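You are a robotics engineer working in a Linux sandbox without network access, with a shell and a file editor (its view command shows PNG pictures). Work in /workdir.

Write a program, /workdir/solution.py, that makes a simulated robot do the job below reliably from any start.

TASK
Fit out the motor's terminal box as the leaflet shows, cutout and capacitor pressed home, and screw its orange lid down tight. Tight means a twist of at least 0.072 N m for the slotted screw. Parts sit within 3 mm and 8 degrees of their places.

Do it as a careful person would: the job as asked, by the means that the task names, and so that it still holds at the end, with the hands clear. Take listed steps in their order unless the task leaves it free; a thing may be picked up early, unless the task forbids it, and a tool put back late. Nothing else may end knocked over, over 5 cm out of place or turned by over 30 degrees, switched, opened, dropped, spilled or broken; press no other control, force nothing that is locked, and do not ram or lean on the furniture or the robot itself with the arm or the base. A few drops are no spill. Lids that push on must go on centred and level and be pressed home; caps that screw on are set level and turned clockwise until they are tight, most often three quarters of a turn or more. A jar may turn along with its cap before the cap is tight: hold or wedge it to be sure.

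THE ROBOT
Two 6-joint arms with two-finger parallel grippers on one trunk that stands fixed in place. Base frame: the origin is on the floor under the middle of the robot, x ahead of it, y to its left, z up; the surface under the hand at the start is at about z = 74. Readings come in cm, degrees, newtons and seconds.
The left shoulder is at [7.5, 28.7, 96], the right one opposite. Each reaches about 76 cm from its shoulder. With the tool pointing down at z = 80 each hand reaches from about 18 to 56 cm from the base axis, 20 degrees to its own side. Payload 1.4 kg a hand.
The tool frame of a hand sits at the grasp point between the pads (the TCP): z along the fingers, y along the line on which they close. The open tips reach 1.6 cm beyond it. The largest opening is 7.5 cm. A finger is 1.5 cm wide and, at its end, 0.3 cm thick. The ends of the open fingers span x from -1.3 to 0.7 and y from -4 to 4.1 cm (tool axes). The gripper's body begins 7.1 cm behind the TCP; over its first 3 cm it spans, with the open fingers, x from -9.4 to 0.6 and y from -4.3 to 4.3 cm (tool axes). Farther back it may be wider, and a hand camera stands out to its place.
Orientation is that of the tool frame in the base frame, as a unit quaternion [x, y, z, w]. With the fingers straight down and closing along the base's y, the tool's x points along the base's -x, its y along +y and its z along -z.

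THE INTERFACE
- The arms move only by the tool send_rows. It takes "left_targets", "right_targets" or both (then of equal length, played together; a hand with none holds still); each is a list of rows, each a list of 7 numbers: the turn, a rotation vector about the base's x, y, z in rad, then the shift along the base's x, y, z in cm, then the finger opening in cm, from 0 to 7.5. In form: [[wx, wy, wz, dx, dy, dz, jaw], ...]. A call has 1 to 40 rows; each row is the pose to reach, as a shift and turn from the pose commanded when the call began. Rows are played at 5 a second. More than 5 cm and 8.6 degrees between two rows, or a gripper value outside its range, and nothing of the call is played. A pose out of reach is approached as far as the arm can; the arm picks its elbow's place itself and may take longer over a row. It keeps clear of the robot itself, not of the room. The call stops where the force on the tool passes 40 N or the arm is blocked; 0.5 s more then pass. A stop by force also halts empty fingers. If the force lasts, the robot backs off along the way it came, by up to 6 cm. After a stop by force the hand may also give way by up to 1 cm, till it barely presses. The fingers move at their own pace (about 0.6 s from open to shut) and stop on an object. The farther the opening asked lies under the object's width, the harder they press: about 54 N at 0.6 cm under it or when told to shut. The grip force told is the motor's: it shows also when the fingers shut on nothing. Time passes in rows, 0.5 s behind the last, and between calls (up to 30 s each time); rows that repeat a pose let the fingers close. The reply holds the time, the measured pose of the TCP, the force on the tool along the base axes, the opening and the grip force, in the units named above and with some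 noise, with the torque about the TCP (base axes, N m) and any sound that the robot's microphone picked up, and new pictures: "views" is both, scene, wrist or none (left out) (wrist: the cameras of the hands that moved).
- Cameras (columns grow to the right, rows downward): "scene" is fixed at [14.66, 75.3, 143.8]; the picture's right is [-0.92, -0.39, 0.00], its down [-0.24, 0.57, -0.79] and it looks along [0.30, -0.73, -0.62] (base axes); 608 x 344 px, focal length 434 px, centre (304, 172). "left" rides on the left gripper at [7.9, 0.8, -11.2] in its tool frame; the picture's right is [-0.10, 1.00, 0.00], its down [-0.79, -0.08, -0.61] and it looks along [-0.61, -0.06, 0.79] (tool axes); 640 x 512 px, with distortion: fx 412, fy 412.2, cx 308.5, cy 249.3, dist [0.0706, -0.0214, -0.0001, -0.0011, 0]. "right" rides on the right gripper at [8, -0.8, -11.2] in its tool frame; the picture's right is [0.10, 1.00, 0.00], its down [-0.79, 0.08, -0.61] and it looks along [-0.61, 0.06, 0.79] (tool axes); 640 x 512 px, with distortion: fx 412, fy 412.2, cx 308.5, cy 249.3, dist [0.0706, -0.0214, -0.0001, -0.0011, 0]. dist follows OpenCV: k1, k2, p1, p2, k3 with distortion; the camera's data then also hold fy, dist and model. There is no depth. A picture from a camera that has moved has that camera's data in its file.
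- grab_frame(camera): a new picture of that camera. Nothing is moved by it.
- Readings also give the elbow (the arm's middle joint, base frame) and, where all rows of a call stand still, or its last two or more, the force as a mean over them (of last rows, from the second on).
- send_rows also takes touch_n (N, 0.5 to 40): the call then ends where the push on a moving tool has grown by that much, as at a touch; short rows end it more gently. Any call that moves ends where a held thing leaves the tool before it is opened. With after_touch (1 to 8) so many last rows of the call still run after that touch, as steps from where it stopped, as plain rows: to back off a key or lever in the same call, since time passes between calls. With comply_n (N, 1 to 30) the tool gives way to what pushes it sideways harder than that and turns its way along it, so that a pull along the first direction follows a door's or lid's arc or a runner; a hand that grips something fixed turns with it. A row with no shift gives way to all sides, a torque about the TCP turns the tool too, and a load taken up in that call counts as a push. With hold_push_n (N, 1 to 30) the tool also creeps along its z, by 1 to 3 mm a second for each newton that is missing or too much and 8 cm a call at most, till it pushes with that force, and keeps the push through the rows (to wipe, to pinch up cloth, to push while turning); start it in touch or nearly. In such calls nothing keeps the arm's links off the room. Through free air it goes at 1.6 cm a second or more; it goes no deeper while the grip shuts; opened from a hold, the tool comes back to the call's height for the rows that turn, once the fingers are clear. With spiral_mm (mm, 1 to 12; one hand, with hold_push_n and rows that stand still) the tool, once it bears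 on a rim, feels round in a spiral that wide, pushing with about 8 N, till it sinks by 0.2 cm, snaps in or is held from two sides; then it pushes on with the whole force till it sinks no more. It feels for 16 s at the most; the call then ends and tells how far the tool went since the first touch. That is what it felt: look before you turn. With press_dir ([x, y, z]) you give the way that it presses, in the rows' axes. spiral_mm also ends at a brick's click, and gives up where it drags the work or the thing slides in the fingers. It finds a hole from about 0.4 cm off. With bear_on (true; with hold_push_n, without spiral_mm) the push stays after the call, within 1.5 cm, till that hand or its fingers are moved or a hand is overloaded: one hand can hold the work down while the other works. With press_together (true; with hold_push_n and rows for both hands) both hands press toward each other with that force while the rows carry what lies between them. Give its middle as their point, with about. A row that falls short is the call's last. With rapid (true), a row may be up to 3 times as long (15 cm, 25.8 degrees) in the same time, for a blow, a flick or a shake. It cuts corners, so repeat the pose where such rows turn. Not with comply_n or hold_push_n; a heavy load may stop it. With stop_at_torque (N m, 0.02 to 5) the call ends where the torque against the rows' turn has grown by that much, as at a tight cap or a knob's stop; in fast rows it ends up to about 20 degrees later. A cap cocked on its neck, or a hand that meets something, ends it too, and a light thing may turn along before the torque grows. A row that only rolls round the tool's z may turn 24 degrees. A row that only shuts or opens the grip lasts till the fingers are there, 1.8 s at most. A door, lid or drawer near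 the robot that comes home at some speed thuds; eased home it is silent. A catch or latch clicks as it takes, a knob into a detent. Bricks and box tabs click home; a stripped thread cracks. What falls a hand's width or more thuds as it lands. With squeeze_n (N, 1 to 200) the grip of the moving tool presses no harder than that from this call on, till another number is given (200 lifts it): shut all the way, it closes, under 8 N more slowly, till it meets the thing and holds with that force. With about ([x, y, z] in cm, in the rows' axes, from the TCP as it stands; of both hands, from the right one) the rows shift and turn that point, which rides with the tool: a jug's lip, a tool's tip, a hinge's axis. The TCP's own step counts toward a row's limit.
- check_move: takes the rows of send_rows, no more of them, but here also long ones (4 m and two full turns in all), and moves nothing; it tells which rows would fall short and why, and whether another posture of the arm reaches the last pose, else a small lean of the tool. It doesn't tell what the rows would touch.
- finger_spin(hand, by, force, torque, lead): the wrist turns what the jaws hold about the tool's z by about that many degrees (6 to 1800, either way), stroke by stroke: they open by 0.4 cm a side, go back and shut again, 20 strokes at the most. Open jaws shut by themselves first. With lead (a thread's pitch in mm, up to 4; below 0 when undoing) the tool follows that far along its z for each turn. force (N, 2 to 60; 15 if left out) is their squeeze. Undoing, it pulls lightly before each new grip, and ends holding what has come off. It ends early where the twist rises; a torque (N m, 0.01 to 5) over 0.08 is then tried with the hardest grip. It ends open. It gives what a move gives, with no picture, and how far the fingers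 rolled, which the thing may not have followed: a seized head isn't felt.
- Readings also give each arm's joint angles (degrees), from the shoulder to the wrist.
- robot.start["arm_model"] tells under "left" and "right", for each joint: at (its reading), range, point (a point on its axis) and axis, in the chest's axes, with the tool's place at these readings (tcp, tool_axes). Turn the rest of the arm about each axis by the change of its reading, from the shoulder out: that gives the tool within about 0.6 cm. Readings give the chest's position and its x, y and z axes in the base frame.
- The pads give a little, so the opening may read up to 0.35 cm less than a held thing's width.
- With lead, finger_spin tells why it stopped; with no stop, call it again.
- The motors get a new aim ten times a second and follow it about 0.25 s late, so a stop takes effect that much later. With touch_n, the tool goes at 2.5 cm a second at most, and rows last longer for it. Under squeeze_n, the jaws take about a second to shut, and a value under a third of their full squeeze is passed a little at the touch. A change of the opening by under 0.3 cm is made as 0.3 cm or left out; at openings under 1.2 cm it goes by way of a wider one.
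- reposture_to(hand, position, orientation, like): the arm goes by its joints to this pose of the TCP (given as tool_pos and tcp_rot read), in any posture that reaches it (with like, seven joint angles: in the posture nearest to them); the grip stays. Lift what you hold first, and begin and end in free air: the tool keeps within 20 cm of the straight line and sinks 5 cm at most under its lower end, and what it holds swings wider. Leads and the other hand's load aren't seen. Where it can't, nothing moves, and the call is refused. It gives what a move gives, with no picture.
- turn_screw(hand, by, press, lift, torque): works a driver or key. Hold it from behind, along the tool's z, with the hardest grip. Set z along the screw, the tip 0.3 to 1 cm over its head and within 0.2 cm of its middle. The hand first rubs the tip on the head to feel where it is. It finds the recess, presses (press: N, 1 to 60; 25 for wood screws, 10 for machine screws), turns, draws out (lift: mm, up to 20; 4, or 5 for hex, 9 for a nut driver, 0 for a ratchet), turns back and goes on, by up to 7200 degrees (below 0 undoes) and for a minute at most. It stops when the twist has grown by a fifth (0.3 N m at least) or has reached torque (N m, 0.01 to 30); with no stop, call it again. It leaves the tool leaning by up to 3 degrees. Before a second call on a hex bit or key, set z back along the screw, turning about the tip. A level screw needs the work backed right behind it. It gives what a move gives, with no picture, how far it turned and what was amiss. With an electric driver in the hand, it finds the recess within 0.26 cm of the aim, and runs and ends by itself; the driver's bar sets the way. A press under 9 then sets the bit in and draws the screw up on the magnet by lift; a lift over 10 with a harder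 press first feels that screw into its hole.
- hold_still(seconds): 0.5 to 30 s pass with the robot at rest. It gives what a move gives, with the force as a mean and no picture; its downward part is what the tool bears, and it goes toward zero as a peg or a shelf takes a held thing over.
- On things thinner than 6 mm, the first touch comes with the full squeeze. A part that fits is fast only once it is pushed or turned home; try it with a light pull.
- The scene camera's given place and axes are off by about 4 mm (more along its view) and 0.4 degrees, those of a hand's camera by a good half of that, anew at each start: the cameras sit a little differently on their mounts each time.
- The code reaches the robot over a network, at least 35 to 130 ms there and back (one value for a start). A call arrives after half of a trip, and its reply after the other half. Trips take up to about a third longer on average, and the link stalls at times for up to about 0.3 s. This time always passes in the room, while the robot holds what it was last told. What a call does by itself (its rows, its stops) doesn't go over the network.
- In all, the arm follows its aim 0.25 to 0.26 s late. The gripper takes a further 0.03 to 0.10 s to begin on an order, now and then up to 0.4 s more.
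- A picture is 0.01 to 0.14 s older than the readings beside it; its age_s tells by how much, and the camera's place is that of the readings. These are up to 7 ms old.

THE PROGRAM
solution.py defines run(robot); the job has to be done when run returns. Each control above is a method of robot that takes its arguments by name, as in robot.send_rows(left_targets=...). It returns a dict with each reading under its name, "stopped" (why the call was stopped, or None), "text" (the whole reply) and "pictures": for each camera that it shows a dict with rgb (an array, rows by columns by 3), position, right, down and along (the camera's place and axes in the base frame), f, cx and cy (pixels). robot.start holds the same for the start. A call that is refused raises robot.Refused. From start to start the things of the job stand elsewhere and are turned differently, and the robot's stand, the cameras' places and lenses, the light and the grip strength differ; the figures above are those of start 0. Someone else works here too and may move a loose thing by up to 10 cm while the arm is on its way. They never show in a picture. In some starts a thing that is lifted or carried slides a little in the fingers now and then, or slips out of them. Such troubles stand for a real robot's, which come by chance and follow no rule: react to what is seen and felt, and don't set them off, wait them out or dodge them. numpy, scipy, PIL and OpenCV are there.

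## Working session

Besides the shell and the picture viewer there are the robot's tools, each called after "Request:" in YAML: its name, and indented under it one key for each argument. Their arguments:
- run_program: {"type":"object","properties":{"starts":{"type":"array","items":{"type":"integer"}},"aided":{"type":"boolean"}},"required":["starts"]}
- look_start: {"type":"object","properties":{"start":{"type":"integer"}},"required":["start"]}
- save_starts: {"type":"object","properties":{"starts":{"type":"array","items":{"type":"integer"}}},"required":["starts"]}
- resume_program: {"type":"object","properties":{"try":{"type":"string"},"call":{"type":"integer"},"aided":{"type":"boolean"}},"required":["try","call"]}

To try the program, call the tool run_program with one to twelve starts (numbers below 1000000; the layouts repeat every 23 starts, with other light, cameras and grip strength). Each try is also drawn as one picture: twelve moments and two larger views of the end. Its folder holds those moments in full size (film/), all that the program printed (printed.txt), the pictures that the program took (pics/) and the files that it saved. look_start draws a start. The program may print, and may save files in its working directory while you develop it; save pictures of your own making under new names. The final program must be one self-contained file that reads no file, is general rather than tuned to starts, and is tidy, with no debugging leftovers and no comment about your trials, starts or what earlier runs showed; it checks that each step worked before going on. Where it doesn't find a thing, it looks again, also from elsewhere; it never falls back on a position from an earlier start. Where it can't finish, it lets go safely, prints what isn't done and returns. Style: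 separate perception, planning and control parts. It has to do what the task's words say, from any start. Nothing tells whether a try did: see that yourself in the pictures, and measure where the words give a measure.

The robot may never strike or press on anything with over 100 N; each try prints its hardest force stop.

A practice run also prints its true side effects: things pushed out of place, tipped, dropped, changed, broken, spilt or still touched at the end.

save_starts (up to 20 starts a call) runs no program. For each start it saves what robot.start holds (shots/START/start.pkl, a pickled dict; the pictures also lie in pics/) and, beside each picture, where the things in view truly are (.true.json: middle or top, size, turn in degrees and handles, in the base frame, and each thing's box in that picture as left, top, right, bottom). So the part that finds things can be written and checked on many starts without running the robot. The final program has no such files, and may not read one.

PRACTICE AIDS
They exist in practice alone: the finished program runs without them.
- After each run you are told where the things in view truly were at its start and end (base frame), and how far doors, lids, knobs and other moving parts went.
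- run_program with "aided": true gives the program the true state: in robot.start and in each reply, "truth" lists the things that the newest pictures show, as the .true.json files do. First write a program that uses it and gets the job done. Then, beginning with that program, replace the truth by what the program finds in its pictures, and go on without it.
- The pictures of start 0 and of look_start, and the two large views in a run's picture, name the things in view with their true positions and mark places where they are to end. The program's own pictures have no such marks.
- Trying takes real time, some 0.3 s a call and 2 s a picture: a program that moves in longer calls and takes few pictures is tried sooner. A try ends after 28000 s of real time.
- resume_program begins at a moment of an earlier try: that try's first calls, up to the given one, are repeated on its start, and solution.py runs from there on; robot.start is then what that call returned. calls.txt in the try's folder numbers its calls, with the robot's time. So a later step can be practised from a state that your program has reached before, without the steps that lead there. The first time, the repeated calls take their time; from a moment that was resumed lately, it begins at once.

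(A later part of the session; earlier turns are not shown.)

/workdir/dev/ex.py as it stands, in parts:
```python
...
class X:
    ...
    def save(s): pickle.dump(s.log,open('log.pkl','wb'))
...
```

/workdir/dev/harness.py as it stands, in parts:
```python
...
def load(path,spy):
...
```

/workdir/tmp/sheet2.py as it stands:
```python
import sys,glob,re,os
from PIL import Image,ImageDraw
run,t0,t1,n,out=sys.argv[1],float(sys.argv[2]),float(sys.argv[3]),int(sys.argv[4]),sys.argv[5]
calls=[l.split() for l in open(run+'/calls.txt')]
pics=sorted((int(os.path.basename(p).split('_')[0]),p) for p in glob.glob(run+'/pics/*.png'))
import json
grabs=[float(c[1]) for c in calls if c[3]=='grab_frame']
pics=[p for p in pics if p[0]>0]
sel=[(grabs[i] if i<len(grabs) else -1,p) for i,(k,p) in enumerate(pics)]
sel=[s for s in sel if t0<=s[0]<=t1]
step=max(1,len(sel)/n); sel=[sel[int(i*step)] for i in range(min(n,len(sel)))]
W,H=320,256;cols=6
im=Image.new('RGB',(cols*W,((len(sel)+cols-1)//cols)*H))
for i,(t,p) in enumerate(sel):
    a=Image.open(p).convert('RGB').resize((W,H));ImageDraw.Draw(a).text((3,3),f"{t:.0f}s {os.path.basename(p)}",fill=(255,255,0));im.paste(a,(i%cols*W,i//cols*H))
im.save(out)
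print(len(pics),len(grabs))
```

View /workdir/tmp/sboth.png

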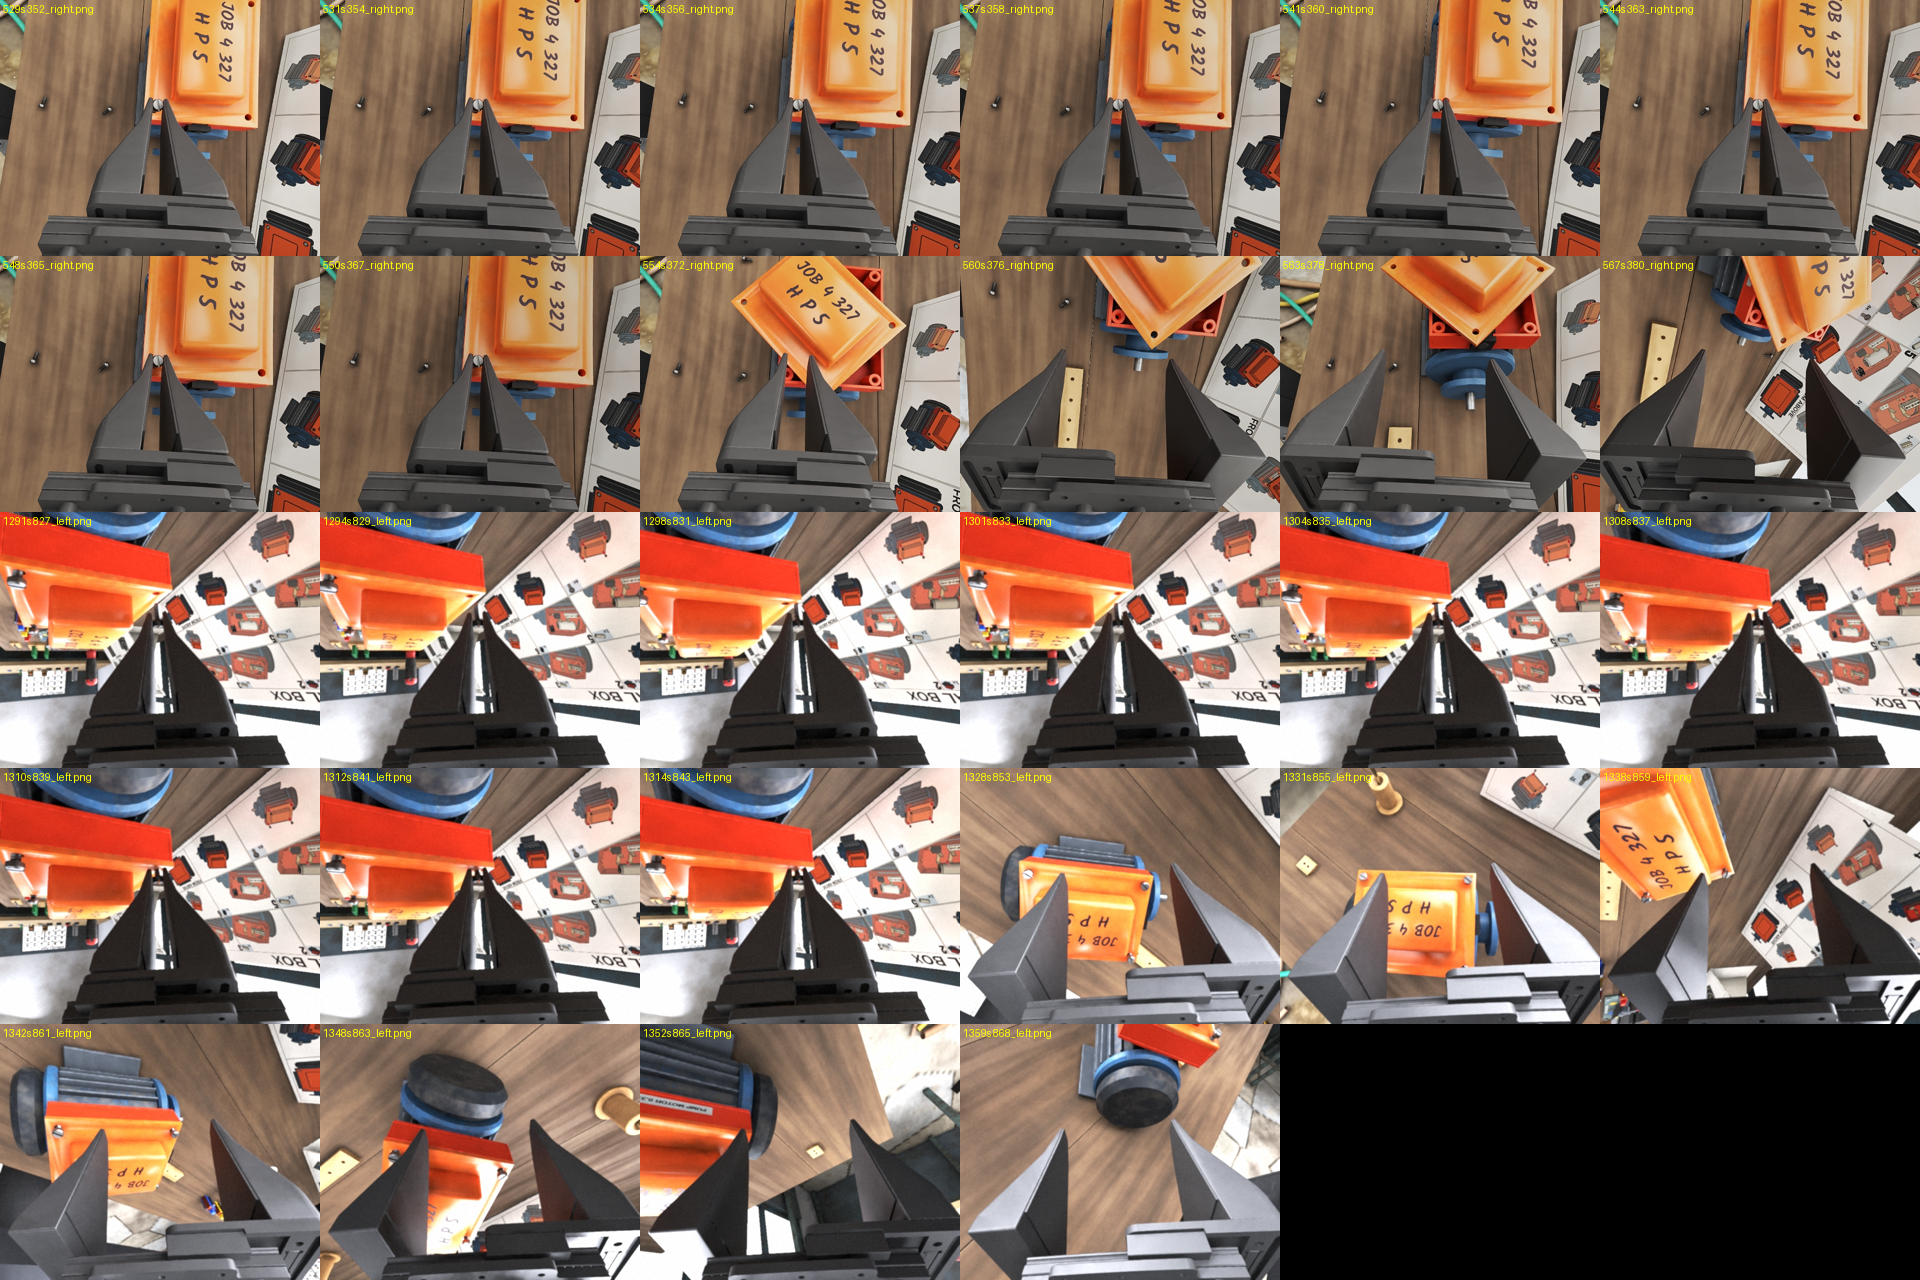

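```bash
cd /workdir; cat src/35_finding.py; grep -n "^def \|^class " src/30_vision.py src/37_bench.py; sed -n '/^class Thing/,/^def /p' src/37_bench.py; sed -n '/^def find_again/,/^def /p' src/37_bench.py; ls -t tmp/*.py | head -8
```

```text
# ======================================================================================
# Perception: calibrating the arms, and finding the box and the parts.
# ======================================================================================

BODY_ROW = 368
ARM_SPREAD = np.r_[np.radians([0.6, 0.6, 0.6, 3.0, 3.0, 3.0]), 0.3, 0.3, 0.2]


def find_mount(views):
    """Where the camera truly sits on its hand, from the outline of the open fingers in several pictures. They are
    darker than the brightest things behind them, and greyer than the bench."""
    view = copy.copy(views[0])
    view.pose, view.blind = CAMERA_MOUNT[view.hand], np.zeros_like(view.blind)
    view.blind[330:] = True
    brightest = np.sort([v.image.mean(2) for v in views], axis=0)[-2:].mean(0)
    warmth = np.mean([np.clip(hues(v.image)[..., 0], -0.1, 0.4) for v in views], 0)
    fingers = (-np.log(brightest + 12) / 4 - 0.6 * warmth).astype(np.float32)
    fit = fit_shape(view, finger_shape(FULL_OPENING), np.eye(4), belief(0.15, 0.3), (16, 12, 8, 5, 3, 2, 2), fingers)
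    return inverse(fit.pose) @ view.pose if fit.share > 0.25 else view.pose


def locate_box(view, guess):
    rough = fit_shape(view, BOX, guess, belief(3, 2), (16, 10, 6, 4), redness(view))
    return fit_shape(view, BOX, rough.pose, belief(3, 2), (4, 3, 2, 2))


def socket_whiteness(view, box):
    """How much less red the picture is at the white socket than at the place opposite to it."""
    places = SOCKET + [(x, y, 0) for x in (-0.5, 0.5) for y in (-0.6, 0, 0.6)]
    pixels = np.array([view.project(places * (side, side, 1), box) for side in (1, -1)])
    blue = np.where(view.sees(pixels), sample(view.image, pixels)[..., 2], 0).mean(1)
    return (blue[0] - blue[1]) / (blue.sum() + 30)


def search_box(view, most_orange=0.3):
    """The score and the pose of the best match of the red box anywhere in a picture, but for a half turn."""
    red, green, blue = np.moveaxis(view.image, 2, 0)
    orange = (green - blue) / np.maximum(red - blue, 1)
    region = redness(view) * np.clip((most_orange - orange) / 0.06, 0, 1) * ~view.blind
    vote = np.where(view.blind, 0, 2 * region - 1).astype(np.float32)
    count, labels, stats, centres = cv2.connectedComponentsWithStats(grown(grown(region > 0.5, 3), -3).astype(np.uint8))
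    best = (0.0, None)
    for label in range(1, count):
        place = view.on_level(centres[label], RIM_Z - 1)[0] + Z
        scale = view.focal[0] / np.linalg.norm(place - view.pose[:3, 3])
        if 25 < stats[label, cv2.CC_STAT_AREA] / scale**2 < 400 and place[0] > 10 and np.hypot(*place[:2]) < 85:
            doubt = 2 * max(np.median(orange[labels == label]) - 0.15, 0)
            for yaw in range(0, 180, 10):
                score, pose = cover_score(view, BOX, frame(rz(yaw), place), vote, int(5 * scale))
                best = max(best, (score - doubt, pose), key=first)
    return best


def sight_box(view):
    """The box's fit in a picture that shows most of it; else None. Where the light makes it look like the lid,
    more of its edges and its white socket have to show."""
    for most_orange, least_score, least_edges, least_white in ((0.3, 0.4, 130, -1.0), (0.42, 0.1, 350, 0.2)):
        score, pose = search_box(view, most_orange)
        if score > least_score:
            fits = [locate_box(view, pose @ frame(rz(turn))) for turn in (0, 180)]
            fit = max(fits, key=lambda f: f.share + 0.3 * socket_whiteness(view, f.pose))
            if fit.share > 0.6 and fit.count > least_edges and socket_whiteness(view, fit.pose) > least_white:
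                return fit
    return None


def calibrate(sightings, box):
    """Both arms' models and the box's pose from sightings: (hand, joints read, box in the tool's frame, fit)."""
    ahead = Arm("left").solve(frame(DOWN, ARM_BASE["left"] + (30, 0, -10)))

    def corrected(name, values):
        plain = Arm(name)
        cancel = (plain.forward(ahead) - plain.forward(ahead + values[:6]))[:3, 3]
        return Arm(name, cancel + values[6:], values[:6])

    def unpack(values):
        arms = {name: corrected(name, v) for name, v in zip(HANDS, values[:18].reshape(2, 9))}
        return arms, box @ frame(rz(values[18]), (*values[19:], 0))

    floor = np.diag(np.r_[[0.003] * 3, [0.08] * 3] ** 2)
    weights = [np.linalg.cholesky(np.linalg.inv(4 * np.linalg.inv(s[3].information) + floor)).T for s in sightings]
    spread = np.r_[ARM_SPREAD, ARM_SPREAD, 20, 10, 10]

    sagged = [(hand, read + Arm(hand).error(read), relative) for hand, read, relative, _ in sightings]

    def misses(values):
        arms, pose = unpack(values)
        seen = [arms[hand].forward(q + arms[hand].offsets) @ relative for hand, q, relative in sagged]
        return np.array([w @ twist(inverse(s) @ pose) for w, s in zip(weights, seen)])

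    values, trust = np.zeros(len(spread)), np.ones((len(sightings), 1))
    for _ in range(4):
        values = least_squares(lambda v: np.r_[(trust * misses(v)).ravel(), v / spread], values, x_scale=spread).x
        miss = np.linalg.norm(misses(values), axis=1)
        trust = 1 / np.sqrt(1 + (miss[:, None] / 4) ** 4)
    return *unpack(values), miss


def turned_belief(rot, turn, place):
    """A belief given about other axes, for a thing that is turned by rot against these."""
    both = np.kron(np.eye(2), rot)
    return both.T @ belief(turn, place) @ both


def cover_score(view, shape, pose, region, reach):
    """How well the shape, moved by up to reach pixels, fills a region and no more; and the moved pose."""
    flat = view.project(shape.points, pose)
    ring = int(np.clip(np.sqrt(np.ptp(flat, axis=0).prod()) / 8, 2, 8))
    corner = np.floor(flat.min(0)).astype(int) - ring - 1
    size = np.ceil(flat.max(0)).astype(int) + ring + 2 - corner
    if size.max() > 600:
        return -1.0, pose
    mask = np.zeros(size[::-1], np.uint8)
    for solid in shape.solids:
        fill_hull(mask, view.project(solid, pose) - corner)
    template = 2 * mask.astype(np.float32) - grown(mask, ring)
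    offset = np.float32([[1, 0, reach - corner[0]], [0, 1, reach - corner[1]]])
    window = cv2.warpAffine(region, offset, tuple(int(s) for s in size + 2 * reach), flags=cv2.INTER_NEAREST)
    _, score, _, at = cv2.minMaxLoc(cv2.matchTemplate(window, template, cv2.TM_CCORR))
    here = view.project(pose[None, :3, 3])
    before, after = view.on_level(np.vstack([here, here + np.array(at) - reach]), pose[2, 3])
    return score / np.abs(template).sum(), frame(pose[:3, :3], pose[:3, 3] + after - before)
src/30_vision.py:8:class View:
src/30_vision.py:68:def fill_hull(mask, pixels):
src/30_vision.py:73:def grown(mask, pixels):
src/30_vision.py:81:def sample(image, pixels):
src/30_vision.py:86:def silhouette(view, shape, pose):
src/30_vision.py:111:def pixels_and_normals(view, samples, pose):
src/30_vision.py:117:def find_edges(image, pixels, normals, reach):
src/30_vision.py:137:class Fit:
src/30_vision.py:144:def belief(turn, place):
src/30_vision.py:149:def visible_edges(view, shape, pose, inner, screens):
src/30_vision.py:163:def fit_shape(view, shape, pose, prior, reaches, region=None, covered=None, anchor=None, screens=()):
src/30_vision.py:195:def redness(view):
src/30_vision.py:201:def moved_in_picture(view, pose, pixels):
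src/30_vision.py:209:def edge_maps(view):
src/30_vision.py:219:def best_shift(view, shape, pose, reach, screens=()):
src/37_bench.py:11:def hues(image):
src/37_bench.py:19:def wood_colour(views, box):
src/37_bench.py:26:def ramp(values, low, high):
src/37_bench.py:30:def convex_outline(mask, share):
src/37_bench.py:40:class Tones:
src/37_bench.py:72:def tones(view):
src/37_bench.py:76:class Clutter:
src/37_bench.py:164:class Spot:
src/37_bench.py:171:def off_bench(view, box):
src/37_bench.py:177:def find_spots(view, box):
src/37_bench.py:200:def group_spots(spots):
src/37_bench.py:213:def marks_score(view, part, pose):
src/37_bench.py:231:def part_region(view, part):
src/37_bench.py:237:def rough_matches(view, part, poses, reach, hidden):
src/37_bench.py:245:def refine_resting(view, part, pose, hidden):
src/37_bench.py:252:class Thing:
src/37_bench.py:267:def wood_around(view, part, pose, hidden):
src/37_bench.py:274:def recognise(spots, part, box):
src/37_bench.py:293:def assign(groups, wanted, box):
src/37_bench.py:306:def stands_out(view, part, pose):
src/37_bench.py:315:def refit_resting(view, part, pose, prior, reach):
src/37_bench.py:328:def find_again(view, thing):
src/37_bench.py:337:def mask_out(view, things):
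src/37_bench.py:347:def find_at_fingertips(view, thing, level):
src/37_bench.py:357:def bare_metal(view):
src/37_bench.py:361:def fit_screw(view, shape, start, prior, reaches, **options):
src/37_bench.py:369:def find_seated(view, part, pose, screens):
src/37_bench.py:378:def walls_in_view(view, box):
src/37_bench.py:384:def track_box(view, shape, known, prior, screens, wide):
src/37_bench.py:402:def lid_on_box(view, box):
src/37_bench.py:414:def head_height(view, hole, screens):
src/37_bench.py:422:def fit_held_screw(view, grip, along_sight, screens):
src/37_bench.py:432:def fit_held(view, part, grip, screens=()):
class Thing:
    """A part as it lies on the bench; the lead is that of its score over any other way to lie."""

    def __init__(self, part, rest, pose, score=1.0, lead=1.0):
        self.part, self.rest, self.score, self.lead = part, rest, score, lead
        self.pose = part.resting(rest, pose[:3, 3], heading((pose @ inverse(part.rests[rest]))[:3, 0]))

    def on_box(self):
        return self.pose[2, 3] > RIM_Z - BOX_HEIGHT

    def shows_as(self, spot):
        near = np.linalg.norm((spot.place - self.pose[:3, 3])[:2]) < 1.6 + self.part.radius / 3
        return near and self.part.areas[0] < spot.area < self.part.areas[1]


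def wood_around(view, part, pose, hidden):
def find_again(view, thing):
    """The exact pose of a thing in a close picture that should show it; None if it is not there."""
    prior = turned_belief(thing.pose[:3, :3], (0.5, 0.5, 8), (0.6, 0.6, 0.4))
    seen = refit_resting(view, thing.part, thing.pose, prior, 1.4)
    if seen is None or angle_between(seen, thing.pose) > 15:
        return None
    return frame(Thing(thing.part, thing.rest, seen).pose[:3, :3], seen[:3, 3])


def mask_out(view, things):
tmp/sheet2.py
tmp/built_095.py
tmp/built_093.py
tmp/ed5.py
tmp/ed4.py
tmp/ed3.py
tmp/ed2.py
tmp/built_091.py
```

```bash
cd /workdir && awk '$2>1305 && $2<1335' runs/095_start230/calls.txt | tr '\n' ';'; for p in 839 841 843 853 855; do python -c "
import json;d=json.load(open('runs/095_start230/pics/${p}_left.json'));print($p,d['position'],d['along'])"; done; python - <<'E'
from PIL import Image
import glob
fs=sorted(glob.glob('/workdir/runs/095_start230/film/*.png'));print(fs)
sel=[fs[4],fs[5],fs[6],fs[9]]+[sorted(glob.glob(f'/workdir/runs/095_start{s}/film/*.png'))[-1] for s in (229,221)]
im=Image.new('RGB',(608*3,344*2))
for i,f in enumerate(sel): im.paste(Image.open(f).convert('RGB').resize((608,344)),(i%3*608,i//3*344))
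im.save('/workdir/tmp/sboth.png')
E
```

```text
779 1308.0 s send_rows;780 1308.0 s grab_frame;781 1309.7 s send_rows;782 1309.8 s grab_frame;783 1311.6 s send_rows;784 1311.7 s grab_frame;785 1313.5 s send_rows;786 1313.6 s grab_frame;787 1315.5 s send_rows;788 1316.4 s send_rows;789 1318.8 s send_rows;790 1320.7 s send_rows;791 1321.4 s reposture_to;792 1322.2 s send_rows;793 1323.2 s send_rows;794 1324.7 s send_rows;795 1327.7 s send_rows;796 1327.8 s grab_frame;797 1331.0 s send_rows;798 1331.0 s grab_frame;839 [48.95, 29.09, 93.78] [0.3963, -0.9034, -0.1635]
841 [48.95, 29.11, 93.69] [0.3968, -0.9036, -0.1611]
843 [48.94, 29.11, 93.58] [0.3966, -0.9046, -0.156]
853 [55.25, 18.34, 108.33] [-0.222, -0.325, -0.9193]
855 [49.13, 8.29, 109.6] [0.0408, 0.1791, -0.9829]
['/workdir/runs/095_start230/film/00_0s.png', '/workdir/runs/095_start230/film/01_85s.png', '/workdir/runs/095_start230/film/02_247s.png', '/workdir/runs/095_start230/film/03_485s.png', '/workdir/runs/095_start230/film/04_826s.png', '/workdir/runs/095_start230/film/05_1136s.png', '/workdir/runs/095_start230/film/06_1737s.png', '/workdir/runs/095_start230/film/07_2375s.png', '/workdir/runs/095_start230/film/08_2922s.png', '/workdir/runs/095_start230/film/09_3412s.png', '/workdir/runs/095_start230/film/10_4194s.png', '/workdir/runs/095_start230/film/11_4868s.png']
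```

View /workdir/tmp/sboth.png

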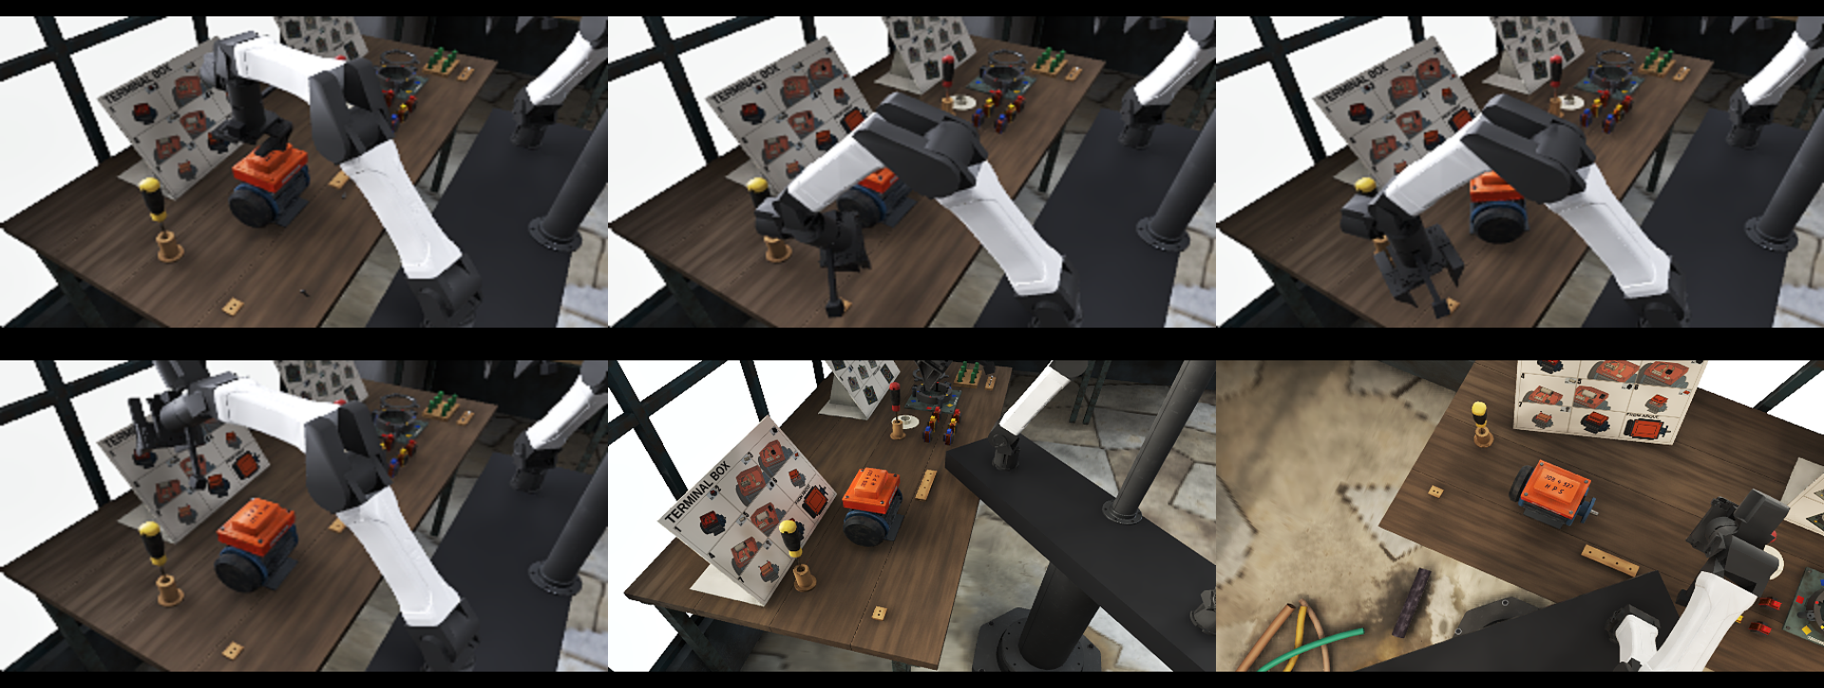

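```bash
cd /workdir; sed -n '/^def plan_strokes/,/^class HeadAim/p' src/40_planning.py; grep -n "^STROKE\|STROKE_[A-Z]* *[,=].*=" src/*.py; sed -n '/^def walls_in_view/,/^def head_height/p' src/37_bench.py; sed -n '/^def part_region/,/^class Thing/p;/^def stands_out/,/^def find_again/p' src/37_bench.py; for s in 221 222 223 224 225 226 227 228 229 230 231 232; do d=runs/095_start$s; echo $s $(stat -c %y $(ls -tr $d/pics/*.png | head -1) $(ls -t $d/pics/*.png | head -1) $d/film.png | cut -c12-19); done; for d in runs/094* runs/092*; do echo $d $(wc -l < $d/calls.txt) $(stat -c %y $d/solution.py $d/film.png | cut -c12-19); done; nproc; grep -n reposture runs/095_start221/calls.txt | awk '{printf "%s ", $2}'; python tmp/sheet2.py runs/095_start221 1500 5839 36 tmp/s221.png
```

```text
def plan_strokes(spaces, hole, enough):
    """The arm and the tool's poses for the longest clockwise turn of a screw's head, or for the easiest and most
    upright one of enough degrees; None if all are too short."""
    yaws, options = np.arange(720, 0, -STROKE_STEP), [(10, None)]
    for space in spaces:
        for tilt in range(-70, 46, 5):
            tools = frame(rz(yaws), hole) @ fingertips(tilt)
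            cost = sum(space.work_cost(shift(z=z) @ tools[:72], STROKE_OPENING, 0.1) for z in (0.3, STROKE_LIFT))
            smooth = np.abs(np.diff(space.arm.solve(tools), axis=0, prepend=0)).max(1) < 0.3
            runs, count = ndimage.label(np.tile(np.isfinite(cost), 2) & smooth)
            awkward = 1 + 0.003 * abs(tilt) + 0.1 * (tilt > 0) + 0.03 * max(-45 - tilt, 0)
            for run in (np.flatnonzero(runs == k + 1) for k in range(count)):
                for part in np.lib.stride_tricks.sliding_window_view(run, min(len(run), enough // STROKE_STEP + 1)):
                    merit = STROKE_STEP * (len(part) - 1) / (awkward + 0.02 * cost[part % 72].mean())
                    options.append((merit, (space.name, tools[part])))
    return max(options, key=first)[1]


class Doubt:
    """Guesses at how far a held part truly is from where the pictures put it, which is least sure along the line
    of sight. Each touch-down that is stopped makes some of them less likely."""

    def __init__(self, sight, spread, farther, rng, count=4000):
        along = 0.11 * rng.standard_t(3, (count, 1))
        along = farther + spread * np.where(np.abs(along) < 0.58, along, 0)
        self.errors = spread * rng.normal(0, 0.04, (count, 3)) + along * sight
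        self.sight, self.weights, self.rng = sight, np.full(count, 1 / count), rng

    def seen_to_move(self, by):
        """The part has slid by this much, or it only seems so."""
        count = len(self.errors)
        along = self.rng.normal(0, np.linalg.norm(by) / 2, (count, 1))
        self.errors += along * self.sight - self.rng.uniform(0, 1, (count, 1)) * by

    def stopped_at(self, offset, ledges):
        truly = offset + self.errors
        aside = np.linalg.norm(truly[:, :2], axis=1)
        chance = 0.004 + 0.08 * ((truly[:, 2] < max(ledges)) & (aside < 0.2))
        for height, (inner, outer) in ledges.items():
            over = (0.15 + ramp(aside - inner, -0.045, 0.045)) * (1 - ramp(aside - outer, 0, 0.1))
            chance += over * np.exp(-0.5 * ((truly[:, 2] - height) / 0.06) ** 2)
        self.weights *= chance
        self.weights /= self.weights.sum()

    def chance_below(self, height, level):
        return self.weights @ (height + self.errors[:, 2] < level)

    def aim(self):
        """The seeming offset at which the part most likely is right over its seat."""
        tried = self.errors[self.rng.choice(len(self.errors), 150, p=self.weights)]
        near = np.exp(-np.sum((tried[:, None, :2] - self.errors[:, :2]) ** 2, 2) / (2 * 0.06**2)) * self.weights
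        best = near[near.sum(1).argmax()]
        return -best @ self.errors / best.sum()


class HeadAim:
src/40_planning.py:8:STROKE_OPENING, STROKE_LIFT, STROKE_STEP, FORK = 1.8, 1.5, 5, 0.55
src/60_job.py:9:TIGHT_TORQUE, STROKE_PRESS, FIRM_PRESS, HARDEST_STROKE = 0.075, 0.25, 0.55, 0.95
def walls_in_view(view, box):
    """The long wall and the end wall that a picture shows well. At a glancing angle their edges merge."""
    eye = (inverse(box) @ view.pose)[:3, 3]
    return np.sign(eye[:2]) * (np.abs(eye[:2]) - (BOX_X, BOX_Y) > 0.3 * eye[2])


def track_box(view, shape, known, prior, screens, wide):
    """The fit of the open or closed box near a known pose. Long edges can hold a fit that is off along them, so
    it is also tried from beside; a poor one, or a wide search, from farther off and turned."""

    def best_from(starts):
        return max((fit_shape(view, shape, s, prior, (7, 5, 3, 2, 2), screens=screens) for s in starts), key=lambda f: f.share)

    fit = best_from([known, best_shift(view, shape, known, 1.2, screens)])
    if fit.share < 0.88:
        beside = best_from(fit.pose @ shift(*step * way) for step in (-0.7, -0.35, 0.35, 0.7) for way in (X, Y))
        fit = beside if beside.share > fit.share + 0.03 else fit
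    if fit.share < (0.8 if wide else 0.7):
        turns, reach = (np.arange(-30, 31, 3), 11) if wide else (np.arange(-7.5, 8, 2.5), 2)
        pushed = best_from(best_shift(view, shape, known @ frame(rz(turn)), reach, screens) for turn in turns)
        fit = pushed if pushed.share > max(fit.share + 0.12, 0.66) and pushed.count > 60 else fit
    return fit


def lid_on_box(view, box):
    """The lid's pose in the box's frame, from a picture that shows a wall under it; None if it shows none."""
    starts = [best_shift(view, LID.shape, box @ frame(tilt), 1.2) for tilt in (np.eye(3), rx(3), rx(-3), ry(3), ry(-3))]
    lid = max((fit_shape(view, LID.shape, s, belief(3, 0.7), (8, 5, 3, 2, 2)) for s in starts), key=lambda f: f.share)
    under, screens = frame(box[:3, :3], lid.pose[:3, 3]), [(LID.shape, lid.pose)]
    starts = [under, best_shift(view, WALLS, under, 0.8, screens)]
    fits = [fit_shape(view, WALLS, s, belief(0.6, (0.15, 0.4, 0.3)), (5, 3, 2, 2), anchor=under, screens=screens) for s in starts]
    walls = max(fits, key=lambda f: f.share)
    clear = min(lid.share, walls.share) > 0.78 and walls.information[4, 4] > 0.03**-2
    return inverse(walls.pose) @ lid.pose if clear else None


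def head_height(view, hole, screens):
def part_region(view, part):
    if part is LID:
        return tones(view).orange
    return np.maximum(tones(view).grey, tones(view).brass) if part is CUTOUT else tones(view).grey


def rough_matches(view, part, poses, reach, hidden):
    """A score for each pose of a resting part, and the pose moved by up to reach cm to where it matches best."""
    vote = np.where(hidden, 0, 2 * part_region(view, part) - 1).astype(np.float32)
    pixels = int(reach * view.focal[0] / np.linalg.norm(poses[0][:3, 3] - view.pose[:3, 3])) + 1
    matches = [cover_score(view, part.shape, pose, vote, pixels) for pose in poses]
    return np.array([score + 0.25 * marks_score(view, part, pose) for score, pose in matches]), [m[1] for m in matches]


def refine_resting(view, part, pose, hidden):
    """The exact fit of a resting part from a rough pose."""
    prior = turned_belief(pose[:3, :3], (0.5, 0.5, 15), (1, 1, 0.2))
    fit = fit_shape(view, part.shape, pose, prior, (6, 4, 3), part_region(view, part), hidden)
    return fit_shape(view, part.shape, fit.pose, prior, (3, 2, 2), None, hidden, pose)


class Thing:
def stands_out(view, part, pose):
    """How much a part's outline sets off its colour from the surroundings, and how sharp it is; each up to 1."""
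    inner, outer = view.paint(part.shape, pose), view.paint(part.shape, pose, 5)
    inside, ring = (part_region(view, part)[mask & ~view.blind] for mask in (inner, outer & ~inner))
    pixels, normals = pixels_and_normals(view, silhouette(view, part.shape, pose), pose)
    sharp = ramp(find_edges(view.image, pixels, normals, 1.5)[1], 4, 30)[view.sees(pixels)]
    return inside.sum() / (len(inside) + 9) - ring.sum() / (len(ring) + 1), sharp.sum() / (len(sharp) + 4)


def refit_resting(view, part, pose, prior, reach):
    """The best of several fits of a part near a pose on the bench, by its edges or by its colour; None if none
    matches. Bare metal may show only one of the two."""
    shifted = best_shift(view, part.shape, pose, reach)
    shifted[:3, 3] = view.on_level(view.project(shifted[None, :3, 3]), pose[2, 3])[0]
    covering = rough_matches(view, part, [pose], reach, view.blind)[1][0]
    fits = [fit_shape(view, part.shape, start, prior, (5, 3, 2, 2), anchor=pose) for start in (pose, shifted, covering)]
    if part is SCREW:
        fits.append(fit_shape(view, part.shape, covering, prior, (4, 3, 2), part_region(view, part), anchor=pose))
    scores = [fit.share / 2 + sum(stands_out(view, part, fit.pose)) - 0.2 if part is SCREW else fit.share for fit in fits]
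    return fits[int(np.argmax(scores))].pose if max(scores) > 0.55 else None


def find_again(view, thing):
221 00:00:00 00:00:00 00:00:00
222 00:00:00 00:00:00 00:00:00
223 00:00:00 00:00:00 00:00:00
224 00:00:00 00:00:00 00:00:00
225 00:00:00 00:00:00 00:00:00
226 00:00:00 00:00:00 00:00:00
227 00:00:00 00:00:00 00:00:00
228 00:00:00 00:00:00 00:00:00
229 00:00:00 00:00:00 00:00:00
230 00:00:00 00:00:00 00:00:00
231 00:00:00 00:00:00 00:00:00
232 00:00:00 00:00:00 00:00:00
runs/094_start199 420 13:08:43 00:00:00
runs/094_start203 769 13:08:43 00:00:00
runs/094_start213 165 13:08:43 00:00:00
runs/094_start219 760 13:08:43 00:00:00
runs/092_start199 559 10:02:46 00:00:00
runs/092_start205 681 10:02:45 00:00:00
runs/092_start207 550 10:02:46 00:00:00
runs/092_start208 533 10:02:46 00:00:00
2
1221.2 1317.3 1372.0 1472.0 1486.8 1488.9 1544.9 1569.4 1668.7 1671.1 1683.0 1753.7 1756.8 1796.0 1821.7 1905.8 1922.5 1944.1 1946.7 2020.7 2058.2 2061.5 2102.8 2106.3 2152.7 2185.3 2225.6 2228.7 2258.3 2311.8 2314.6 2377.7 2430.6 2453.2 2482.7 2590.2 2603.4 2620.0 2622.2 2660.3 2687.9 2707.9 2748.2 2750.7 2766.7 2831.5 2846.3 2848.6 2863.0 2905.1 2935.5 3000.8 3366.9 3387.2 3399.1 3410.8 3901.0 3918.9 3934.3 3946.2 4349.7 4361.5 4373.4 4410.0 4433.6 4445.3 4454.2 4464.2 4474.2 4477.4 4488.3 4499.9 4534.1 4556.5 4582.4 4607.9 4610.5 4702.9 4716.0 4718.3 4741.3 4844.5 4846.7 4858.5 4869.4 4886.8 4902.0 4915.1 4960.2 4984.5 5004.4 5026.8 5056.9 5077.3 5165.9 5168.1 5192.1 5223.3 5247.2 5349.1 5369.4 5383.2 5385.5 5447.4 5482.2 5515.8 5543.1 5545.9 5636.5 5746.8 5758.1 5769.3 5796.4 5808.5 5824.1 673 673
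```

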